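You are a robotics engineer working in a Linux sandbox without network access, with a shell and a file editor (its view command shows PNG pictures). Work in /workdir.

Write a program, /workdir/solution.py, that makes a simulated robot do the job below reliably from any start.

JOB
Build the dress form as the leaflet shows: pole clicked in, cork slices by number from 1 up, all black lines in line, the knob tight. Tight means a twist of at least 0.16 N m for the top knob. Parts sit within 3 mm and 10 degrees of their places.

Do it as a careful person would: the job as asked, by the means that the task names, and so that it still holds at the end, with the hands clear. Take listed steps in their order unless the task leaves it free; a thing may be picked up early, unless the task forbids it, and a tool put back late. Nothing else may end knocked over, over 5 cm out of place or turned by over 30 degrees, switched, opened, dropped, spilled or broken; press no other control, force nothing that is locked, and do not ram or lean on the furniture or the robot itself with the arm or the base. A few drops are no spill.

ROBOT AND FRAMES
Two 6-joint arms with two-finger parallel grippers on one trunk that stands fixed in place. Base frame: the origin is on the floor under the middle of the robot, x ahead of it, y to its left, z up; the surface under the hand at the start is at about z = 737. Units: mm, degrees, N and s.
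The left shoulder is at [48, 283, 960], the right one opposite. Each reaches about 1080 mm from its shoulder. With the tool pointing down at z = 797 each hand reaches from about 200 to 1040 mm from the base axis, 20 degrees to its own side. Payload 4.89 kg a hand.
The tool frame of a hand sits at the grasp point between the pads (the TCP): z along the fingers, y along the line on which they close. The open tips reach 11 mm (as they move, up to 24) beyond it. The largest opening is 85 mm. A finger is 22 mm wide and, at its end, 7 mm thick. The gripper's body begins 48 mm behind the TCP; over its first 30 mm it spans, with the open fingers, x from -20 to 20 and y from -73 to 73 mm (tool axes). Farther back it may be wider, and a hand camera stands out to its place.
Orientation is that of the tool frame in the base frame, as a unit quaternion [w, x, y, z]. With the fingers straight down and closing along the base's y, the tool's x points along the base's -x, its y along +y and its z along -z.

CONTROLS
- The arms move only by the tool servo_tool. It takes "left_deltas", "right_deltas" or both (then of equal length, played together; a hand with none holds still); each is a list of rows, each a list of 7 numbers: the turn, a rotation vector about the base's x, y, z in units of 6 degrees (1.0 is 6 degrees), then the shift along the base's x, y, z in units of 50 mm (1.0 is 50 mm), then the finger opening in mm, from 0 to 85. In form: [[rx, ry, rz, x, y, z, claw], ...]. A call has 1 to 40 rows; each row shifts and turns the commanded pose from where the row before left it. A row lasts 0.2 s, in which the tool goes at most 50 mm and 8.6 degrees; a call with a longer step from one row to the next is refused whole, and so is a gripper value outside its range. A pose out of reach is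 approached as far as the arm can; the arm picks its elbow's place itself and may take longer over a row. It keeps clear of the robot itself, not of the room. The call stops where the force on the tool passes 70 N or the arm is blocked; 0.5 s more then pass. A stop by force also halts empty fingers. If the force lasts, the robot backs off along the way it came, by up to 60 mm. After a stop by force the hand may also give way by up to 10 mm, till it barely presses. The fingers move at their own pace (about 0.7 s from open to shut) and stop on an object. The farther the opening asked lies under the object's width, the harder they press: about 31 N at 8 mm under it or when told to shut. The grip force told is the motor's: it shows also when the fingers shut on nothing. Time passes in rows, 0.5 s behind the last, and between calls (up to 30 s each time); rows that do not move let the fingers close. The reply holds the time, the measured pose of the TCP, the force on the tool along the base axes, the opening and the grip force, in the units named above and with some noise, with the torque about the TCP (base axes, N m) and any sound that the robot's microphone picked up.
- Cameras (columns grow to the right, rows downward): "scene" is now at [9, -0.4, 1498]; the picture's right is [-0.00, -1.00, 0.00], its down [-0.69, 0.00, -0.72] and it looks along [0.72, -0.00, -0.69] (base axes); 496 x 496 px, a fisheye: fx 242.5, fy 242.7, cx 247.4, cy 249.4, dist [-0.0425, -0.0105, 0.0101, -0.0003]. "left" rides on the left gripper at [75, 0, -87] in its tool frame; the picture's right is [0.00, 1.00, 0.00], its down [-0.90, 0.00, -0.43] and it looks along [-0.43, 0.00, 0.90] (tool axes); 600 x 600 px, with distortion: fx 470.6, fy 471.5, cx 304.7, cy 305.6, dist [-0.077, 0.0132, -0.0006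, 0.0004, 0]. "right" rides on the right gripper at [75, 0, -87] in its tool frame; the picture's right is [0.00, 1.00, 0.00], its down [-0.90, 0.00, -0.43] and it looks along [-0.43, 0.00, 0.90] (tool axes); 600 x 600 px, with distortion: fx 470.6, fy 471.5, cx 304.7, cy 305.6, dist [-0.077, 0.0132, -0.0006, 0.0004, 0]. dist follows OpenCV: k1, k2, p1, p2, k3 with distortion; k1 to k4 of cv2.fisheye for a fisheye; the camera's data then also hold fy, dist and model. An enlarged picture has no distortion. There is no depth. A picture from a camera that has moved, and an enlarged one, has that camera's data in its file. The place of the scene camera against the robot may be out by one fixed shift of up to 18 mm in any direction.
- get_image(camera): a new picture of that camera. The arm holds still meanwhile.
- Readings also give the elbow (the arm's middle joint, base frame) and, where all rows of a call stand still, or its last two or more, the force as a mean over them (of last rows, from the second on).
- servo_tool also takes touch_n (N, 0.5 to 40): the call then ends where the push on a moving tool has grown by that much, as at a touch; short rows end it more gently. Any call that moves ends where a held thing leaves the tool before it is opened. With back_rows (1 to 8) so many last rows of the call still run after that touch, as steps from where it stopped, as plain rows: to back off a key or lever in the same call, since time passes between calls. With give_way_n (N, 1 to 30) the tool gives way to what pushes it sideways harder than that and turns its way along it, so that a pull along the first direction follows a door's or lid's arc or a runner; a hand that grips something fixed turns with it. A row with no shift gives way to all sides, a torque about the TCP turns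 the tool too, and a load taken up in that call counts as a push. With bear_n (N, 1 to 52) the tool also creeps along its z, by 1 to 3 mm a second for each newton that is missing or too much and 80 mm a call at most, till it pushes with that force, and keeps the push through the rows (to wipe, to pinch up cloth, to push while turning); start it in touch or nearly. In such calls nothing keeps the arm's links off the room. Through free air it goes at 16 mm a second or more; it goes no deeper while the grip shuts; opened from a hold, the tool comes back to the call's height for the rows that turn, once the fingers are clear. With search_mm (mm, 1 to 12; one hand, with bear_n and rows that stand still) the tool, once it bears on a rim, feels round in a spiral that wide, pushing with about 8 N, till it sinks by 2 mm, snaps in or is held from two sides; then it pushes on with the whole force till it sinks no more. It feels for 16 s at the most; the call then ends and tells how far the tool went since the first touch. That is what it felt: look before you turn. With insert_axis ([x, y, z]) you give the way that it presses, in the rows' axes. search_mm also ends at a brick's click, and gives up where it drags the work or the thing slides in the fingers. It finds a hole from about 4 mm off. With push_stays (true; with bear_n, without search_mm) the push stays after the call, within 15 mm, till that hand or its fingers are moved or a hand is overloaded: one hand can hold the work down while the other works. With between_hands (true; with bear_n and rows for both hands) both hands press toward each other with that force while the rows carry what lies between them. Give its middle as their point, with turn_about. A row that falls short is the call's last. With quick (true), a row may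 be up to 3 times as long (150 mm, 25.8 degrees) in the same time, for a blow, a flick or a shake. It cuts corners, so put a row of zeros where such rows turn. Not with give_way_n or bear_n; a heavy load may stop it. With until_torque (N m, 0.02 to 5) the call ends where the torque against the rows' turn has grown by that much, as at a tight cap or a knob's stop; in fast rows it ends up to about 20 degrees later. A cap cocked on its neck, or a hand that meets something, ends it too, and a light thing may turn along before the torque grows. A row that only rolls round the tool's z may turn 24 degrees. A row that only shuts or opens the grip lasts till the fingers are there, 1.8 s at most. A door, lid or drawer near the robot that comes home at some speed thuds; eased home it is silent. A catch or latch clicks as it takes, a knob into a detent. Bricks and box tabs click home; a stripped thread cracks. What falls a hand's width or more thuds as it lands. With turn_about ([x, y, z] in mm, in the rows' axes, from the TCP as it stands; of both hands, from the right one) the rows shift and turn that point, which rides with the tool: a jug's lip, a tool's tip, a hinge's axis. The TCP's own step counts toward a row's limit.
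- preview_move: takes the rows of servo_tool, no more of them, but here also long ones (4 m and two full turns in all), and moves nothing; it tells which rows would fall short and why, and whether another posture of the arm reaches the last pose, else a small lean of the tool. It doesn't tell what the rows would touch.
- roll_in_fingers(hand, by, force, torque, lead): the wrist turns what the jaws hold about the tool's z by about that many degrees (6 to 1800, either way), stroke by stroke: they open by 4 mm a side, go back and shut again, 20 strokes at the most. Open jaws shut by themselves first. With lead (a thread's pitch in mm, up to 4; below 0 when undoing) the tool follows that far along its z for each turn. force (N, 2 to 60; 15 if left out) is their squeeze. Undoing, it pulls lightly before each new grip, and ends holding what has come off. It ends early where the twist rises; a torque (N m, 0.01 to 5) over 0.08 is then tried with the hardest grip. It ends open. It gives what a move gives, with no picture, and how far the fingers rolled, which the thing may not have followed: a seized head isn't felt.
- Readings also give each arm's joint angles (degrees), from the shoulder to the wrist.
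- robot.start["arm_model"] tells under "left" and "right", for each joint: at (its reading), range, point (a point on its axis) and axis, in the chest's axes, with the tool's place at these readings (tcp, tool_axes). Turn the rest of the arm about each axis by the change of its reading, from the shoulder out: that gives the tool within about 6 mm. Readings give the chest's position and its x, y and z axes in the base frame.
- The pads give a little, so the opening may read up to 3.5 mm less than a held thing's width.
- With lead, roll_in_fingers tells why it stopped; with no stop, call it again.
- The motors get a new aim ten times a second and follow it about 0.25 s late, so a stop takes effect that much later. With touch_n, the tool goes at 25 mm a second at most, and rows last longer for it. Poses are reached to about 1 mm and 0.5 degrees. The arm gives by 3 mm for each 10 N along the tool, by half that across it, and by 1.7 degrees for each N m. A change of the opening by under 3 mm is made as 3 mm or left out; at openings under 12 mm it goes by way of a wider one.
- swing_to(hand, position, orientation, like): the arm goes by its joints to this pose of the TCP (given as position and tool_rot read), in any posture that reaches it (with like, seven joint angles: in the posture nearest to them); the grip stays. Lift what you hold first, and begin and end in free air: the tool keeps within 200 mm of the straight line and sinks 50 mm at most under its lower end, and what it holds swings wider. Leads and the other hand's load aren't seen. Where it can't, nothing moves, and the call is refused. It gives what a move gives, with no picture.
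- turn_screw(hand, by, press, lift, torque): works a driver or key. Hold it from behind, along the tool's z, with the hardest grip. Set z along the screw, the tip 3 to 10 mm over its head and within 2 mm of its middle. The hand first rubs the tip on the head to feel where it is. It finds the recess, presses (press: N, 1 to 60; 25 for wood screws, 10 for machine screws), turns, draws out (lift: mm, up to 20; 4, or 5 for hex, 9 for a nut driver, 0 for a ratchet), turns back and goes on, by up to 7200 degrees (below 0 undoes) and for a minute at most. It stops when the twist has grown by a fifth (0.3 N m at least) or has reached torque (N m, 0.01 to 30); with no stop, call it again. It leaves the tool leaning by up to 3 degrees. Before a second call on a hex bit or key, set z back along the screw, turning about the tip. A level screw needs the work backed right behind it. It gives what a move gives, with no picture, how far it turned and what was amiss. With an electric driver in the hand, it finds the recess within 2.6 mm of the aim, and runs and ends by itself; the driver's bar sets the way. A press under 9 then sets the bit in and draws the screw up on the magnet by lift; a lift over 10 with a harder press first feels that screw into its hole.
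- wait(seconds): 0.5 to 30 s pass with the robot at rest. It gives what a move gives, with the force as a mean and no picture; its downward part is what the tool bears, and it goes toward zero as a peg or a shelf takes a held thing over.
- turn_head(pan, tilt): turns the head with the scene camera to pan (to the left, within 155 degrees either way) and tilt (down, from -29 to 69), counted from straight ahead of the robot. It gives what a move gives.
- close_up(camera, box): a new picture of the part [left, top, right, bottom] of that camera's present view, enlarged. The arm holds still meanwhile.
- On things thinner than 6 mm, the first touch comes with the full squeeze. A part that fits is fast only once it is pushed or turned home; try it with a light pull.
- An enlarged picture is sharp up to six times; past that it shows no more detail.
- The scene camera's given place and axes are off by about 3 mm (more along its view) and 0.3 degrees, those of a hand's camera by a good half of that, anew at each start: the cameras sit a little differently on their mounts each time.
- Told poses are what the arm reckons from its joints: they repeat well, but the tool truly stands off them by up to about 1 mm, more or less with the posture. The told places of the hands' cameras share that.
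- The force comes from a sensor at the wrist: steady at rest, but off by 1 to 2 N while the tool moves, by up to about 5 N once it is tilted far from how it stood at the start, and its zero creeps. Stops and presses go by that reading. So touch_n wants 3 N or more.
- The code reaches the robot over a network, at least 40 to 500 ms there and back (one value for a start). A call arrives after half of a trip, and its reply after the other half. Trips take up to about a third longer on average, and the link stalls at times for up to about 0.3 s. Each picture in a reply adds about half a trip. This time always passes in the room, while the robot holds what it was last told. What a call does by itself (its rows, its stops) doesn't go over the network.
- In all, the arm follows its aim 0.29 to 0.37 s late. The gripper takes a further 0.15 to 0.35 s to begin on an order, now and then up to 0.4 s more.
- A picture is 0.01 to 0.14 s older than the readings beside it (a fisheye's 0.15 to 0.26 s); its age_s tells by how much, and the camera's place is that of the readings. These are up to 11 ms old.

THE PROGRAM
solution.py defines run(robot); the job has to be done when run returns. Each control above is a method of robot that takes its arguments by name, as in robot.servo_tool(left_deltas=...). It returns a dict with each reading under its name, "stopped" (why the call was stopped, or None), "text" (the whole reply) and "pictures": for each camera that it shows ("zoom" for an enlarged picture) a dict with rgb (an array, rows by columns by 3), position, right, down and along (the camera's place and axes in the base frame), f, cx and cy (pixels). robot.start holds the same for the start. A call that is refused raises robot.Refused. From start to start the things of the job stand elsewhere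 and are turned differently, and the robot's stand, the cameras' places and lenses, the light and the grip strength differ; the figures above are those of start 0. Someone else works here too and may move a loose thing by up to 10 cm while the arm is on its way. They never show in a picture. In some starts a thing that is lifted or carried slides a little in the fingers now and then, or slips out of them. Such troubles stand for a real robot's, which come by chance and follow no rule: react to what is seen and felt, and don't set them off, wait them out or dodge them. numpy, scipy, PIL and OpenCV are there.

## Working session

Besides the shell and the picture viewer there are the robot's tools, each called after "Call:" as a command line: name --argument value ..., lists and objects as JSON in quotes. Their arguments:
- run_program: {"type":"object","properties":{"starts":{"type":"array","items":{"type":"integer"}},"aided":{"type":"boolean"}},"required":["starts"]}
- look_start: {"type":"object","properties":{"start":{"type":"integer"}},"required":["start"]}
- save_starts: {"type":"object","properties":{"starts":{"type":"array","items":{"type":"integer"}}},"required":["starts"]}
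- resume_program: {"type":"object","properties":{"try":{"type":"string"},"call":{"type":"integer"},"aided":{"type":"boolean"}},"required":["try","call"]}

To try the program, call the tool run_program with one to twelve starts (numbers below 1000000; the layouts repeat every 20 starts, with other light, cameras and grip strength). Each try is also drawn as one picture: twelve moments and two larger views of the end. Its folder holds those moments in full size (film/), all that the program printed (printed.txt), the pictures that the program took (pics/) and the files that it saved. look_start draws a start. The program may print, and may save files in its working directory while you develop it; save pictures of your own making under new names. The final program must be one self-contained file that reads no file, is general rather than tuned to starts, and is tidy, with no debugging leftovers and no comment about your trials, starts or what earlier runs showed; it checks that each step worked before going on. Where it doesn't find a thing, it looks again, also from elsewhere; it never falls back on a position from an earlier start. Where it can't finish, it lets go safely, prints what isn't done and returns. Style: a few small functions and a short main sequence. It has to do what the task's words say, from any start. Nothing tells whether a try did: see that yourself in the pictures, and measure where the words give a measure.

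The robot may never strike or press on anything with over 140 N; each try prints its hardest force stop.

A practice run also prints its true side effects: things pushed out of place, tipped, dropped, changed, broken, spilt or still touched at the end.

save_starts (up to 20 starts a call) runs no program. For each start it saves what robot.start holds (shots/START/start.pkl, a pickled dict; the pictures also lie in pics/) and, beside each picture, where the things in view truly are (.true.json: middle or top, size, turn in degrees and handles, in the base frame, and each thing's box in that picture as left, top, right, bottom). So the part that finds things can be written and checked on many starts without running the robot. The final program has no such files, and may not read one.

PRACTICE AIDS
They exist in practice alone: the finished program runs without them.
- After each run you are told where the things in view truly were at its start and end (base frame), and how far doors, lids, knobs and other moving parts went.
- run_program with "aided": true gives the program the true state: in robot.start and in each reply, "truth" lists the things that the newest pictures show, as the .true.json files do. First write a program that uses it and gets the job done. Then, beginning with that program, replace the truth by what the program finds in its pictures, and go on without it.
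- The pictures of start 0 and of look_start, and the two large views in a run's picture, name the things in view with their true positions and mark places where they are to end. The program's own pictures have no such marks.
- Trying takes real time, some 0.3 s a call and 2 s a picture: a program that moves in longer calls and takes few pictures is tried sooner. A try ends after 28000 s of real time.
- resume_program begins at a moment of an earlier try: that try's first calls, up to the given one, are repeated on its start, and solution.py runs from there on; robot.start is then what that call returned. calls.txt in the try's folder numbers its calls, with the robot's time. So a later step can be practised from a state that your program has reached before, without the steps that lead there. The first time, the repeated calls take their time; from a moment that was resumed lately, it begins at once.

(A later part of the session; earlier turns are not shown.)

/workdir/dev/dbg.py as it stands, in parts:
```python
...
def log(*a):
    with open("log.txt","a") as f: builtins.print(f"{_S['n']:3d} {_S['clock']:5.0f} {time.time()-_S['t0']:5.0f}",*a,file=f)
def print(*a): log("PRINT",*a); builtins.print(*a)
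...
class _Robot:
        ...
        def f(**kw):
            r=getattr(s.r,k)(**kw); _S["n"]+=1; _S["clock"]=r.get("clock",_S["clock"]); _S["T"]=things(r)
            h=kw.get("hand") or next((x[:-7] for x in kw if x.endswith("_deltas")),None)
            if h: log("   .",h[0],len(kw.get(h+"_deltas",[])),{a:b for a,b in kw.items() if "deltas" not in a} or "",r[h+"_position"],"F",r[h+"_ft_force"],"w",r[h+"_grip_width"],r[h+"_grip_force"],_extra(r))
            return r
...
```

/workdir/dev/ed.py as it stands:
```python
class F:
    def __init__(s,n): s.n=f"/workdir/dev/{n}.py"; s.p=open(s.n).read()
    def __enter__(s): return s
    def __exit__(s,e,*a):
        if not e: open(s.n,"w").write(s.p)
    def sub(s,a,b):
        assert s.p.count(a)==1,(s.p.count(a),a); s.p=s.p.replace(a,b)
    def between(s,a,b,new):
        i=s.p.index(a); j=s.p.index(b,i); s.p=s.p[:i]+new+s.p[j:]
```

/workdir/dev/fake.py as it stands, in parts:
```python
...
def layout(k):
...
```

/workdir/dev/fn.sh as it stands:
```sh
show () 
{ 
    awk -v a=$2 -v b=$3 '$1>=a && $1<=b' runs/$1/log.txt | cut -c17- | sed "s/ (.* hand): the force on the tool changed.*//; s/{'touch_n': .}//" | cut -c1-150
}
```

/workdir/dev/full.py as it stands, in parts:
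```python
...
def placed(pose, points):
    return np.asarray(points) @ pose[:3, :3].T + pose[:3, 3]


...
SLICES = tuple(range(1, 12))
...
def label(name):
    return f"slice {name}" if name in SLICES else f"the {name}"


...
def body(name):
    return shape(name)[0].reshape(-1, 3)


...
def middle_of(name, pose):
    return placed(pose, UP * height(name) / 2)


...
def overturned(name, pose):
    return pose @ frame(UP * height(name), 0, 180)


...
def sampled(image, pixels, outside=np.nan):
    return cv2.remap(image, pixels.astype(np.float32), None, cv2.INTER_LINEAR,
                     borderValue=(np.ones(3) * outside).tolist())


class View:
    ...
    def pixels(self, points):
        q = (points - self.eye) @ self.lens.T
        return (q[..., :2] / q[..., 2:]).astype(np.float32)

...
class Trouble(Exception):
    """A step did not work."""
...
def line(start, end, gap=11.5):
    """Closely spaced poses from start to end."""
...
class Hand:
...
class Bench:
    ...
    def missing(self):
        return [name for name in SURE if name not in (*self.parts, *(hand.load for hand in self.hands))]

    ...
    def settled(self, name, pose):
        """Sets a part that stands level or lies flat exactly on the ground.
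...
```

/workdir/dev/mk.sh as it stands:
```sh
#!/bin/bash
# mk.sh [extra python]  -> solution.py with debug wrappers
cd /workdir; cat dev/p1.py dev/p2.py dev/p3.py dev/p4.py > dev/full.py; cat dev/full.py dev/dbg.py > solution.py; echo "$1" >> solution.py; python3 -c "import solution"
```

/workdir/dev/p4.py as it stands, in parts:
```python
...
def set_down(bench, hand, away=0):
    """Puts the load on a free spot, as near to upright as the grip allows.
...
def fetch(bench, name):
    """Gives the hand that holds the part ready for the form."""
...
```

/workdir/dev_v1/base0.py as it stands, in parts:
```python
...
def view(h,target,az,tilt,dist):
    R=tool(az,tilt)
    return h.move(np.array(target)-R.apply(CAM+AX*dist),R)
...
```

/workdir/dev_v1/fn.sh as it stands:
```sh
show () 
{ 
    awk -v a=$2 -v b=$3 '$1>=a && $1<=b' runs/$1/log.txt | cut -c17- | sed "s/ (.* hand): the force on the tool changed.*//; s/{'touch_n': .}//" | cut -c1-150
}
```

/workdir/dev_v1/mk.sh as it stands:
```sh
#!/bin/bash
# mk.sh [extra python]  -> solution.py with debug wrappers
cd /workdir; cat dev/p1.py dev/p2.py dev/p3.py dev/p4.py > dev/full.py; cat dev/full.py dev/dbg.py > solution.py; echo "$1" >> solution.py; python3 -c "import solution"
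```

View /tmp/a.png

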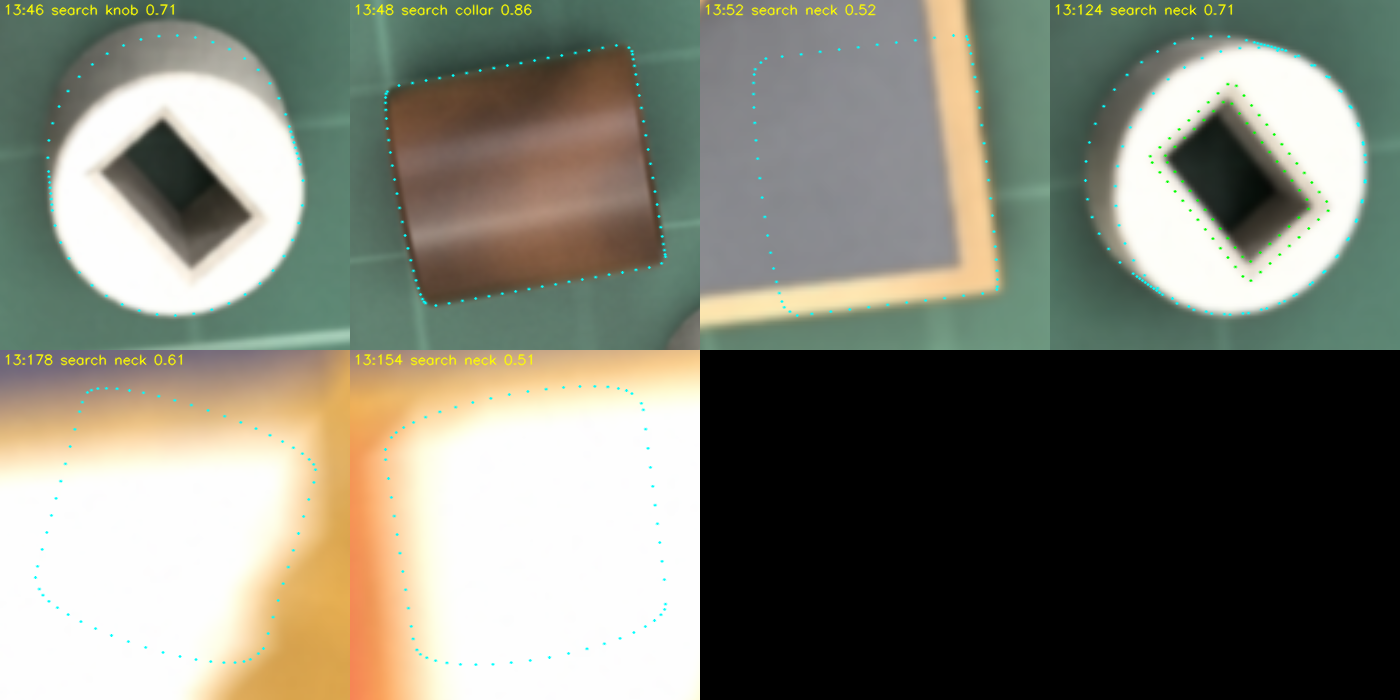

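```bash
cd /workdir; . dev/fn.sh; show 014_start16 294 312; echo; grep -h "FIT.*\(collar\|neck\)" runs/014_start{8,13,15}/log.txt | grep -v "search\|take_stock" | cut -c17-150; python3 dev/show.py 014_16:297,298
```

```text
   . r 2  [694.9, -56.8, 996.5] F [1.4, -0.6, -0.4] w 84.8 0.0 
  FIT check_seated 8 0.70 [708.7   0.4 922.3] [-102.2    0.     0. ] moved [ 1.7 -2.3 -1.4] err [-0.1 -1.6  0.3] yaw -0.2 tilt 0.0/0
MOUNT 9
TAKE 9 right [ 804.9 -169.8  770.9] [ 95.1 -54.  180. ] w57/75
   . r 7  [810.4, -226.4, 811.4] F [1.6, -1.0, 0.1] w 76.0 0.1 
  FIT take 9 0.90 [ 812.  -164.8  746. ] [-84.8  -0.5   0.3] moved [ 2.9 -2.4 -0.4] err [ 0.1 -2.1  2. ] yaw 0.2 tilt 0.6/0
   . r 2  [810.0, -207.8, 797.9] F [1.7, -2.2, 0.2] w 76.0 0.0 
   . r 7  [809.0, -179.4, 776.6] F [1.8, -2.2, 0.7] w 76.0 0.0 stopped in row 7
   . r 1  [809.0, -179.7, 776.7] F [1.7, -1.9, -0.2] w 76.0 0.1 
   . r 3  [813.8, -236.7, 818.0] F [1.3, -1.3, 0.0] w 76.0 0.0 
  !! take the fingers missed slice 9
PRINT Trouble with slice 9: the fingers missed slice 9.
   . r 8  [695.3, -55.5, 1012.0] F [1.4, -0.8, -0.8] w 84.8 0.0 
  FIT check_seated 9 0.28 [706.1  -4.7 933.2] [-102.8    0.     0. ] moved [-0.9 -7.3 -6.4] err [-40.7 143.4 189.2] yaw -15.8 tilt 0.0/0
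SURVEY
   . r 20  [400.4, -301.4, 1300.3] F [1.6, 0.5, 0.7] w 84.8 0.1 
SEARCH 9
   . r 11  [727.2, -143.9, 1070.8] F [1.1, -0.4, 1.0] w 84.8 0.0 
  FIT search 9 0.95 [ 746.5 -146.4  746.5] [-86.9  -0.1   0.6] moved [-5.5 -2.4  0.1] err [-0.5  0.4  2.4] yaw 0.1 tilt 0.6/0
   . r 20  [712.2, 29.5, 1067.8] F [1.1, -0.9, 0.1] w 84.8 0.0 
  FIT pin_for pin 0.81 [ 708.4    0.2 1003.4] [-103.1    0.     0. ] moved [ 1.4 -2.4  0. ] err [ -0.6  -1.8 126.9] yaw -0.1 tilt 0.0/0
TAKE 9 right [ 741.8 -153.7  770.9] [ 93.1 -54.  180. ] w57/75
   . r 9  [744.8, -210.4, 812.5] F [1.2, -1.4, 0.3] w 76.0 0.1 

  FIT take collar 0.93 [740.6 365.2 748.1] [146.9   0.    0. ] moved [1.8 0.6 0.1] err [-0.4 -0.8  0.1] yaw 179.9 tilt 0.0/0
  FIT take collar 0.91 [754.5 370.8 748.1] [85.5  0.   0. ] moved [0.5 1.2 0.1] err [ 0.5 -0.2  0.1] yaw 0.5 tilt 0.0/0
  FIT check_load collar 0.81 [ 731.1 -102.6 1049.8] [79.7  0.2  0.1] moved [-0.1  0.3 -0. ] err [0.2 0.4 0.8] yaw -0.3 tilt 0.2/0
  FIT check_seated collar 0.61 [ 732.3 -102.7  788. ] [-99.7   0.    0. ] moved [ 2.1 -0.3  0. ] err [ 0.3  0.3 -0. ] yaw -179.7 tilt 
  FIT take neck 0.96 [713.5 325.9 761.5] [91.3 90.   0. ] moved [ 1.5 -0.1  0. ] err [ 0.3 -0.1  0.5] yaw 43.4 tilt 90.0/90
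  FIT take neck 0.89 [704.7 346.3 749.7] [-0.1  0.   0. ] moved [-0.4  0.8  1.7] err [-0.3  0.3  1.7] yaw 179.9 tilt 0.0/0
  FIT check_load neck 0.73 [ 731.6 -102.7 1049.6] [80.   1.5  0.4] moved [-0.2  0.6 -1.6] err [-0.3 -0.4 -0.4] yaw -180.0 tilt 1.6/0
  FIT check_seated neck 0.87 [ 731.  -103.9 1000.7] [-101.    0.    0.] moved [ 0.9 -1.5  1.8] err [-1.  -0.9  1.7] yaw 0.0 tilt 0.0/0
  FIT screw_on neck 0.78 [ 730.9 -103.2 1000.5] [-100.8    0.     0. ] moved [ 0.7 -0.8  1.5] err [-1.1 -0.2  1.5] yaw 0.2 tilt 0.0/0
  FIT take collar 0.99 [568.9 513.4 755.7] [100.2  90.    0. ] moved [-1.4  1.3 -0.4] err [-0.3 -0.9 -2.3] yaw -136.7 tilt 90.0/90
  FIT take collar 0.76 [549.9 523.8 757.3] [49.4 90.   0. ] moved [-1.4  0.4  1.1] err [-0.4 -1.5 -0.7] yaw -87.1 tilt 90.0/90
  FIT take collar 0.95 [560.8 539.6 741.8] [164.2   0.    0. ] moved [-1.7  1.5  1.7] err [-2.2 -0.4 -1.2] yaw -179.8 tilt 0.0/0
  FIT check_load collar 0.79 [ 744.6   84.3 1042.9] [-85.4   0.1  -0.1] moved [0.6 0.2 0.1] err [-0.4 -1.7 -0.1] yaw 179.6 tilt 0.1/0
  FIT check_seated collar 0.64 [744.6  82.8 782.1] [-85.   0.   0.] moved [-1.6 -2.   2. ] err [-0.4 -2.2 -0.9] yaw -180.0 tilt 0.0/0
  FIT take collar 0.96 [583.4 479.3 752.5] [91.7 90.   0. ] moved [-0.4  0.7  1. ] err [-0.1 -0.7 -1.5] yaw 42.8 tilt 90.0/90
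  FIT take collar 0.89 [586.3 515.4 735.9] [0.3 0.  0. ] moved [0.  0.3 0.5] err [-0.7  0.4 -2.1] yaw -179.7 tilt 0.0/0
  FIT take collar 0.95 [585.2 515.7 736.9] [89.9  0.   0. ] moved [-0.1  1.9  1.4] err [-0.8  1.7 -1.1] yaw -0.1 tilt 0.0/0
  FIT check_load collar 0.81 [ 749.4   61.6 1037.4] [-90.3   0.2   0.1] moved [-0.1  0.1 -0.2] err [-0.7 -1.5 -0.6] yaw -0.3 tilt 0.2/
  FIT check_seated collar 0.66 [750.2  60.4 777.4] [-90.2   0.    0. ] moved [-1.6 -0.5  1.9] err [-0.8 -0.6 -0.6] yaw -0.2 tilt 0.0/0
  FIT take neck 0.87 [647.1 493.1 737.6] [124.1   0.    0. ] moved [-0.7  2.   2.2] err [-1.9  1.1 -0.4] yaw -179.9 tilt 0.0/0
  FIT check_load neck 0.72 [ 750.6   60.3 1035.2] [-90.6   1.3   0.1] moved [ 0.3  0.  -2. ] err [-0.4 -1.  -1.8] yaw -179.6 tilt 1.3/
  FIT check_seated neck 0.90 [750.2  61.1 988.7] [-89.8   0.    0. ] moved [-1.6  0.3  2.2] err [-0.8 -0.9 -0.3] yaw -179.8 tilt 0.0/0
  FIT screw_on neck 0.83 [749.7  62.2 987.6] [-89.9   0.    0. ] moved [-2.1  1.3  1.1] err [-1.3  0.2 -1.4] yaw -179.9 tilt 0.0/0
```

```bash
cd /workdir; for f in runs/01[234]_start*/log.txt; do grep -n "slipped out" $f | grep PRINT | while IFS=: read n rest; do echo "== $f"; sed -n "$((n-8)),$((n+12))p" $f | cut -c1-175; done; done
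```

```text
== runs/012_start0/log.txt
237   516   436   FIT take 7 0.95 [ 730.2 -325.9  746.8] [-130.1   -0.1   -0. ] moved [0.2 0.1 0.1] err [-0.5 -0.6 -0.2] yaw -0.1 tilt 0.2/0
238   517   437    . r 2  [699.0, -357.6, 798.5] F [-1.1, -0.1, 0.5] w 71.5 0.0 
239   520   438    . r 7 {'touch_n': 7} [722.1, -329.5, 771.4] F [-1.1, -0.3, 0.3] w 71.5 0.1 
240   522   441    . r 1  [722.1, -329.7, 771.9] F [-0.8, 0.0, 0.3] w 52.0 30.9 
241   524   442    . r 2  [722.1, -329.6, 816.7] F [-0.1, 0.3, 0.0] w 52.0 30.7 
241   524   442 THREAD right:7
242   526   443    . r 12  [700.6, -235.9, 916.8] F [-0.9, -0.5, 1.2] w 12.8 1.4 stopped in row 4 (right hand): the held thing left the tool; the commanded pose is now the mea
242   526   443   !! thread it slipped out of the fingers
242   526   443 PRINT Trouble with slice 7: it slipped out of the fingers.
243   527   444    . r 5  [759.7, -90.1, 980.3] F [-0.3, -1.3, 3.5] w 85.1 0.1 
244   527   445   FIT check_seated 7 0.26 [753.3 -30.9 910.1] [-85.1   0.    0. ] moved [ 1.4 -0.6  2. ] err [ 27.8 278.8 163.1] yaw 40.9 tilt 0.0/0
244   527   445 SURVEY
245   532   448    . r 18  [399.4, -300.1, 1300.3] F [0.1, 0.7, 0.3] w 85.1 0.1 
248   532   450 SEARCH 7
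249   537   452    . r 10  [715.2, -315.7, 1071.1] F [-0.4, 0.3, 0.7] w 85.1 0.1 
250   537   453   FIT g 7 0.99 [ 724.4 -312.7  746.1] [-126.     0.1   -0.1] moved [-15.6   3.3  -0.6] err [-0.4 -0.7 -0.9] yaw 0.0 tilt 0.1/0
250   537   453 TAKE 7 right [ 716.9 -317.1  771.8] [ 54. -54. 180.] w53/71
251   543   457    . r 23  [684.1, -362.4, 814.2] F [-0.6, 0.7, 0.9] w 71.2 0.0 
252   543   457   FIT take 7 0.95 [ 724.5 -312.4  746.8] [-126.    -0.2   -0.1] moved [0.1 0.4 0.2] err [-0.3 -0.3 -0.2] yaw -0.0 tilt 0.2/0
253   544   458    . r 2  [696.0, -345.6, 798.2] F [-1.1, -0.4, 1.0] w 71.2 0.1 
254   547   460    . r 7 {'touch_n': 7} [716.7, -316.8, 771.2] F [-0.1, -0.4, 0.5] w 71.2 0.0 
== runs/012_start2/log.txt
490   887   755    . l 2  [631.8, 321.8, 849.3] F [-0.8, 0.8, 0.2] w 70.1 0.1 
491   887   755   FIT take 10 0.91 [633.6 322.1 756.6] [-89.9   0.5   0.8] moved [-0.4  0.1  2.2] err [0.2 1.  0.6] yaw 0.1 tilt 1.0/0
492   889   756    . l 2  [630.9, 321.8, 823.7] F [-0.8, 0.6, -0.1] w 70.1 0.0 
493   891   758    . l 7 {'touch_n': 7} [631.1, 322.2, 779.9] F [-1.1, 0.1, -0.3] w 70.1 0.1 
494   893   760    . l 1  [631.3, 322.1, 781.0] F [-0.8, 0.1, 1.8] w 48.3 34.5 
495   895   761    . l 2  [630.8, 322.2, 824.9] F [-0.5, 0.0, -1.9] w 37.8 0.0 stopped in row 2 (left hand): the held thing left the tool; the commanded pose is now the measur
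495   895   761   !! take it slipped out of the fingers
495   895   761   !! shift it slipped out of the fingers
495   895   761 PRINT Trouble with slice 4: it slipped out of the fingers.
495   895   761   !! mount slice 4 could not be mounted
495   895   761 PRINT Stopped because slice 4 could not be mounted. Not on the form: slice 4, slice 5, slice 6, slice 7, slice 8, slice 9, slice 10, slice 11, the neck, the kn
496   898   764    . l 13  [398.9, 300.2, 1300.0] F [-0.1, 0.2, -1.2] w 0.0 28.4 
497   898   764 END
== runs/013_start2/log.txt
 64   147   205   FIT take block 0.71 [ 793.2 -332.7  755.7] [86.1  0.   0. ] moved [2.7 2.4 0.9] 
 65   149   206    . r 2  [751.2, -330.2, 883.1] F [-0.1, 2.4, -2.8] w 44.5 0.0 
 66   152   207    . r 7 {'touch_n': 7} [783.6, -332.5, 852.1] F [0.1, 2.9, -3.1] w 44.5 0.3 
 67   153   209    . r 1  [783.6, -332.5, 852.3] F [0.2, 3.1, -3.0] w 14.1 34.6 
 68   154   211    . r 2  [782.9, -331.9, 897.4] F [0.4, 2.3, -4.8] w 14.1 34.4 
 68   154   211 SEAT_POLE right:pole
 69   156   213    . r 9  [702.0, -70.5, 897.8] F [0.7, 2.5, -3.9] w 0.0 24.9 stopped in row 7 (right hand): the held thing left the tool; the commanded pose is now the measur
 69   156   213   !! seat_pole it slipped out of the fingers
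 69   156   213 PRINT Trouble with the pole: it slipped out of the fingers.
 69   156   213 TAKE pole right [ 780.7 -334.3  852.1] [175.9  45.  180. ] w14/44
 70   159   215    . r 7  [731.8, -331.1, 901.6] F [0.2, 2.9, -3.3] w 43.5 0.1 
 71   159   216   FIT take block 0.79 [ 793.3 -332.6  755.5] [86.1  0.   0. ] moved [2.8 2.4 0.8] 
 72   161   217    . r 2  [751.4, -329.4, 883.9] F [-0.2, 2.8, -3.7] w 43.5 0.2 
 73   164   218    . r 7 {'touch_n': 7} [783.4, -332.5, 852.1] F [0.1, 2.8, -3.4] w 43.5 0.1 
 74   165   219    . r 1  [783.4, -332.6, 852.2] F [0.0, 2.7, -3.5] w 0.0 28.5 
 75   167   221    . r 1  [783.4, -332.6, 852.2] F [-0.1, 2.9, -3.5] w 44.2 0.0 
 76   168   221    . r 3  [733.9, -328.7, 902.2] F [0.7, 2.8, -4.0] w 44.2 0.1 
 76   168   221   !! take the fingers missed the pole
 76   168   221 PRINT Trouble with the pole: the fingers missed the pole.
 76   168   221 TAKE pole right [ 780.7 -334.3  852.1] [175.9  45.  180. ] w14/44
 77   170   222    . r 2  [731.9, -330.8, 901.6] F [0.7, 3.0, -3.4] w 44.2 0.2 
== runs/013_start8/log.txt
330   671   706   FIT take 11 0.93 [860.3  37.5 759.1] [-89.6  -0.3   0. ] moved [2.4 1.4 1.1] err [-0.5  0.5  1.1] yaw 0.4 tilt 0.3/0
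331   673   706    . l 2  [859.3, 82.5, 810.7] F [-0.2, 0.3, -0.9] w 60.0 0.1 
332   675   708    . l 7 {'touch_n': 7} [861.0, 47.4, 783.6] F [-0.7, 0.0, -0.8] w 60.0 0.1 
333   678   709    . l 1  [861.0, 47.4, 783.6] F [-0.8, -0.1, -1.0] w 39.6 33.6 
334   679   710    . l 2  [860.9, 47.4, 828.7] F [-0.6, -0.1, -1.7] w 39.6 33.7 
334   679   710 THREAD left:11
335   680   711    . l 12  [861.4, 47.7, 964.2] F [-0.2, 0.1, -0.9] w 0.0 8.4 stopped in row 4 (left hand): the held thing left the tool; the commanded pose is now the measure
335   680   711   !! thread it slipped out of the fingers
335   680   711 PRINT Trouble with slice 11: it slipped out of the fingers.
336   682   712    . l 5  [740.3, -42.2, 1055.3] F [0.0, 0.3, -2.0] w 85.2 0.1 
337   682   713   FIT check_seated 11 0.37 [ 731.3 -102.1  985.3] [-100.1    0.     0. ] moved [1.2 0.1 2.3] err [-129.5 -139.2  227.3] yaw -11.1 tilt 0.0/0
337   682   713 MOUNT neck
337   682   713 SHIFT neck
337   682   713 TAKE neck left [711.4 354.4 775.9] [ 91.1  45.  180. ] w27/45
338   690   717    . l 34  [710.8, 402.7, 825.8] F [-0.2, -0.3, -1.2] w 45.2 0.0 
339   690   717   FIT take neck 0.36 [713.8 326.3 761.4] [91.9 90.   0. ] moved [ 1.8  0.9 -0.1] err [ 0.5 -0.7  0.4] yaw 44.0 tilt 90.0/90
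339   690   717   !! take the neck is not where it was expected
339   690   717   !! shift the neck is not where it was expected
339   690   717 PRINT Trouble with the neck: the neck is not where it was expected.
339   690   717 SURVEY
340   695   720    . l 18  [400.3, 301.2, 1299.9] F [-0.6, -0.2, -0.4] w 45.2 0.1 
```

```bash
cd /workdir; cat dev/fake.py; ls dev/lay
```

```text
"""Kinematic stand-in for the robot: tests the planning on true layouts, with random mishaps."""
import sys,glob,json,pickle,os,time,warnings; sys.path[:0]=["/workdir/dev","/workdir"]; os.environ["OMP_NUM_THREADS"]=os.environ["OPENBLAS_NUM_THREADS"]="1"
import full; from full import *; from util import load
cv2.setNumThreads(1)
SIZES=[(92,58),(90,58),(86,56),(76,50),(65,44),(68,46),(75,53),(79,57),(84,57),(93,52),(93,42)]
def layout(k):
    f=f"/workdir/dev/lay/{k}.pkl"
    if os.path.exists(f): return pickle.load(open(f,"rb"))
    from show import fits,pic
    for d in sorted(glob.glob("/workdir/runs/*_start*")):
        if int(d.split("start")[1])%20==k and os.path.exists(d+"/fits.pkl"):
            R=fits(d); L=open(d+"/log.txt").read(); s=L[L.index("STOCK table"):].split("\n")[0]
            table=float(s.split()[2]); err=np.array(s.split("[")[1].split("]")[0].split(),float); W={}
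            end=min(r[0] for r in R if r[1]=="calibrate")
            for n in sorted({r[0] for r in R if r[0]<end and r[1]!="take_stock"}):
                r=max((r for r in R if r[0]==n),key=lambda r:r[3])
                if r[2] in SURE and r[3]>SURE[r[2]]: W.setdefault(r[2],r[4])
            n=[r[0] for r in R if r[1]=="take_stock"][0]; V=[View(pic(d,i),err) for i in (n-2,n-1,n)]
            G=np.dstack([CHART,np.full(CHART.shape[:2],table+10)]); A=colour_areas(np.max([sampled(v.rgb,v.pixels(G),0) for v in V],0))
            os.makedirs("/workdir/dev/lay",exist_ok=True); out=(table,W,A,room_points(A,table)); pickle.dump(out,open(f,"wb")); return out
class Robot:
    Refused=KeyboardInterrupt; start={}
    def roll_in_fingers(s,hand,**k): return {**S.h[hand].reading,"fingers rolled":2100,"stopped":"torque asked"}
class S: pass
def put(h,pose,w=None):
    w=h.reading.get(h.name+"_grip_width",85) if w is None else w
    h.reading={h.name+"_position":pose[:3,3]+S.rng.normal(0,.3,3),h.name+"_tool_rot":Rotation.from_matrix(pose[:3,:3]).as_quat(scalar_first=True),h.name+"_grip_width":w,h.name+"_ft_force":[0,0,0],h.name+"_mean force":[0,0,0],"text":"snap","stopped":None}
def land(name,xy,mode,spread):
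    b=S.b; others=cKDTree(np.vstack([b.room]+[placed(p,skin(n)) for n,p in S.W.items() if n!=name]))
    for i in range(3000):
        at=xy+S.rng.uniform(-1,1,2)*(spread+i/10); spot=np.r_[at,b.ground(at)]
        pose=resting(name,spot,S.rng.uniform(0,360),*mode); P=placed(pose,skin(name))
        up=(b.ground(P)-P[:,2]).max(); pose=moved(pose,UP*up)
        if b.areas["table"][cells(P)].all() and up<1+10*(name=="pole") and others.query(P+UP*up)[0].min()>3: S.W[name]=pose; return
    raise RuntimeError("no landing")
def play(h,poses,**k):
    S.rows+=len(poses)+3; sp=h.arm_balls(np.array(poses))[1].min()
    if sp<-5.5: S.log.append(f"reach {sp:.0f} in {sys._getframe(2).f_code.co_name}")
    put(h,poses[-1],None if h.load else h.claw)
    if h.load and len(poses)>5 and not k and S.slips and S.rng.random()<S.p:
        i=S.rng.integers(len(poses)-2); put(h,poses[i],0); n=h.load; h.load=None; S.slips-=1
        mode=(90,int(90*S.rng.integers(2))) if n=="pole" else (0,) if S.rng.random()<.3 else (180,) if n in SLICES else (90,)
        land(n,poses[i][:2,3],mode,40); S.log.append(f"slip {n} {mode}"); raise Trouble("slip")
def feel(h,goal,n): play(h,[goal],touch=1); return 0
def lower(h,level): play(h,[moved(h.pose,UP*(level-(h.pose@h.held)[2,3]))],touch=1); return 0
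def open_to(h,w):
    if h.load:
        p=h.pose@h.held; n=h.load; who=sys._getframe(2).f_code.co_name
        if who=="set_down":
            m=middle_of(n,p)
            if 45<tilt_of(p)<80: at=m-30*unit(p[:3,2]*(1,1,0)); p=resting(n,np.r_[at[:2],S.b.ground(at)],yaw_of(p))
            else: p=moved(p,UP*(S.b.ground(m)-placed(p,body(n))[:,2].min()))
            if n not in SLICES and tilt_of(S.was)>45>tilt_of(p): p=p@frame(yaw=S.rng.uniform(0,180))
        S.W[n]=p
    h.load,h.claw=None,min(float(w),85); L=sys._getframe(1).f_locals
    if w==0: S.was=S.W.pop(L["name"]); S.takes+=1
    put(h,h.pose,L["grip"].width-.7 if w==0 else h.claw)
def sight(h,name,guess,reach,free,least):
    if sys._getframe(1).f_code.co_name=="check_seated" and np.linalg.norm((S.W[name]-guess)[:3,3])>8: raise Trouble("x")
    if sys._getframe(1).f_code.co_name!="take" or name=="block": return guess
    if name==S.move: S.move=None; land(name,S.W[name][:2,3],(0,) if tilt_of(S.W[name])<45 else (90,),70); S.log.append(f"moved {name}"); raise Trouble("moved")
    return guess
def survey(b):
    for h in b.hands: b.park(h)
def search(b,name):
    if b.glance(middle_of(name,S.W[name]),50) is None: raise Trouble("no glance")
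    b.parts[name]=b.settled(name,S.W[name])
def take_stock(b):
    S.b=b; S.h={h.name:h for h in b.hands}; b.table,W,b.areas,b.room=layout(S.k); b.parts["foot"]=W["foot"]
    S.W={n:b.settled(n,moved(p,S.rng.normal(0,.7,3))) for n,p in W.items()}; S.W["pole"]=S.W["block"]; b.parts=dict(S.W)
    for h in b.hands: put(h,h.home,85)
_push=full.push
def push(b,h,name,a,e,n):
    S.log.append(f"push {name}"); _push(b,h,name,a,e,n)
    p=moved(S.W[name],(e-a)[:3,3]*.75); P=placed(p,skin(name)); S.W[name]=moved(p,UP*(b.ground(P)-P[:,2]).max()*(name!="foot"))
full.push=push; full.print=lambda s:S.log.append(s) if "slip." not in s and "moved." not in s else 0
Hand.play,Hand.feel,Hand.lower,Hand.open_to,Hand.sight,Hand.look=play,feel,lower,open_to,sight,lambda *a:1
Bench.survey,Bench.search,Bench.take_stock=survey,search,take_stock; Bench.pin_of=lambda *a:None
def trial(seed):
    S.k=seed%20
    if not layout(S.k): return None
    S.rng=np.random.default_rng(seed); S.log=[]; S.rows=S.takes=0; S.p=.12; S.slips=3*(seed>=20); S.move=list(SEATS)[1+S.rng.integers(14)] if seed>=20 else None
    import signal
    def alarm(*a): raise TimeoutError
    if __name__=="__main__": signal.signal(signal.SIGALRM,alarm); signal.alarm(150)
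    t=time.time()
    try: full.run(Robot())
    except Exception as e: S.log.append("CRASH "+repr(e))
    signal.alarm(0); ok=len(S.b.built)==15 and all(np.allclose(h.pose[:3,3],h.home[:3,3],atol=10) for h in S.b.hands)
    return ok,f"{seed} {'ok' if ok else 'FAIL'} {time.time()-t:.0f}s rows {S.rows} takes {S.takes} "+"; ".join(dict.fromkeys(l.split(" Not on")[0] for l in S.log))
if __name__=="__main__":
    from multiprocessing import Pool
    n=g=0
    for r in Pool(2).imap(trial,eval(sys.argv[1])):
        if r:
            n+=1; g+=r[0]
            if len(sys.argv)>2 or not r[0] or "Trouble" in r[1] or "reach" in r[1]: print(r[1][:330],flush=True)
    print(g,"of",n)
0.pkl
1.pkl
10.pkl
12.pkl
13.pkl
14.pkl
15.pkl
17.pkl
19.pkl
2.pkl
4.pkl
8.pkl
```

```bash
cd /workdir/dev; python3 - <<'EOF'
from ed import F
with F("p1") as f:
    f.sub("from contextlib import suppress","from contextlib import contextmanager, suppress")
    f.sub('''    def edges(self, name, pose):''','''    def brightness(self, name, pose):
        inside = (placed(pose, body(name)) * 2 + middle_of(name, pose)) / 3
        return np.median(sampled(self.rgb, self.pixels(inside)[None], 0))

    def edges(self, name, pose):''')
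with F("p3") as f:
    f.sub('''        if score > SURE[name] and min(gaps, default=np.inf) > (30 if fallen and name in SLICES else 14):
            self.parts[name] = self.settled(name, pose)''','''        new = min(gaps, default=np.inf) > (30 if fallen and name in SLICES else 14)
        too_light = name == "knob" and view.brightness(name, pose) > 140  # that is the neck piece
        if new and not too_light and score > max(SURE[name], SURE_IF_FALLEN * fallen):
            self.parts[name] = self.settled(name, pose)''')
    f.sub('''SURE = {"foot": 0.6, **dict.fromkeys(SLICES, 0.77), "block": 0.5, "knob": 0.6, "collar": 0.65, "neck": 0.58,
        "pole": 0.6}
''','''# The score of a fit from which a part counts as found; more if only its outline shows.
SURE = {"foot": 0.6, **dict.fromkeys(SLICES, 0.77), "block": 0.5, "knob": 0.6, "collar": 0.65,
        "neck": 0.56, "pole": 0.6}
SURE_IF_FALLEN = 0.7
''')
with F("p4") as f:
    f.sub('''    raise Trouble(f"no hand can get at {label(name)}")''','''    del bench.parts[name]
    raise Trouble(f"no hand can get at {label(name)}")''')
    f.sub('''def mount(bench, name):''','''@contextmanager
def attempt(name):
    try:
        yield
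    except Trouble as trouble:
        print(f"Trouble with {label(name)}: {trouble}.")


def mount(bench, name):''')
    f.sub('''        try:
            put(bench, fetch(bench, name))
        except Trouble as trouble:
            print(f"Trouble with {label(name)}: {trouble}.")
        if finish and name in bench.missing():
            finish(bench, name)
''','''        with attempt(name):
            put(bench, fetch(bench, name))
        if finish and name in bench.missing():
            with attempt(name):
                finish(bench, name)
''')
EOF
cat > force.py <<'EOF'
# ---- forced mishaps for testing
DROP={}; FLIP=set(); NOPUSH=[]; LAST=[None]
_glide=Hand.glide
def _glide2(h,*goals):
    if DROP.get(h.load) and sys._getframe(1).f_code.co_name=="go" and sys._getframe(2).f_code.co_name in("thread","feed_pole","screw_on"):
        k=DROP[h.load].pop(0)
        P=sum(map(strides,[line(a,b) for a,b in pairwise([h.pose,*goals])]),[])
        k=min(k,max(len(P)-5,0)); P=P[:k+4]
        rows=[[*Rotation.from_matrix(b[:3,:3]@a[:3,:3].T).as_rotvec(degrees=True)/6,*(b-a)[:3,3]/50,0 if i<k else 85] for i,(a,b) in enumerate(pairwise([h.pose,*P]))]
        log("FORCED DROP",h.load)
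        h.reading=h.robot.servo_tool(**{h.name+"_deltas":np.array(rows).round(5).tolist()}); h.load=None; h.claw=0
        raise Trouble("it slipped out of the fingers")
    return _glide(h,*goals)
Hand.glide=_glide2
_thread=thread
def thread(b,h):
    if h.load in FLIP:
        FLIP.discard(h.load); log("FORCED FLIP",h.load); h.held=overturned(h.load,h.held); set_down(b,h); raise Trouble("forced flip")
    return _thread(b,h)
_ptc=push_to_click
def push_to_click(h):
    if NOPUSH and h.load: return False
    return _ptc(h)
_mount=mount
def mount(b,n):
    _mount(b,n)
    if n==LAST[0]: raise Trouble("the test ends")
EOF
cd ..; dev/mk.sh "$(cat dev/force.py)
DROP.update({'pole':[2],'collar':[3]}); FLIP.add(1); NOPUSH.append(1); LAST[0]=1"; sed -i 's/who=sys._getframe(2).f_code.co_name/who=sys._getframe(2).f_code.co_name/' dev/dbg.py; python3 -c "
import sys; sys.path.insert(0,'dev'); import fake
for k in (16,18): fake.layout(k)"; ls dev/lay
```

```text
0.pkl
1.pkl
10.pkl
12.pkl
13.pkl
14.pkl
15.pkl
16.pkl
17.pkl
18.pkl
19.pkl
2.pkl
4.pkl
8.pkl
```

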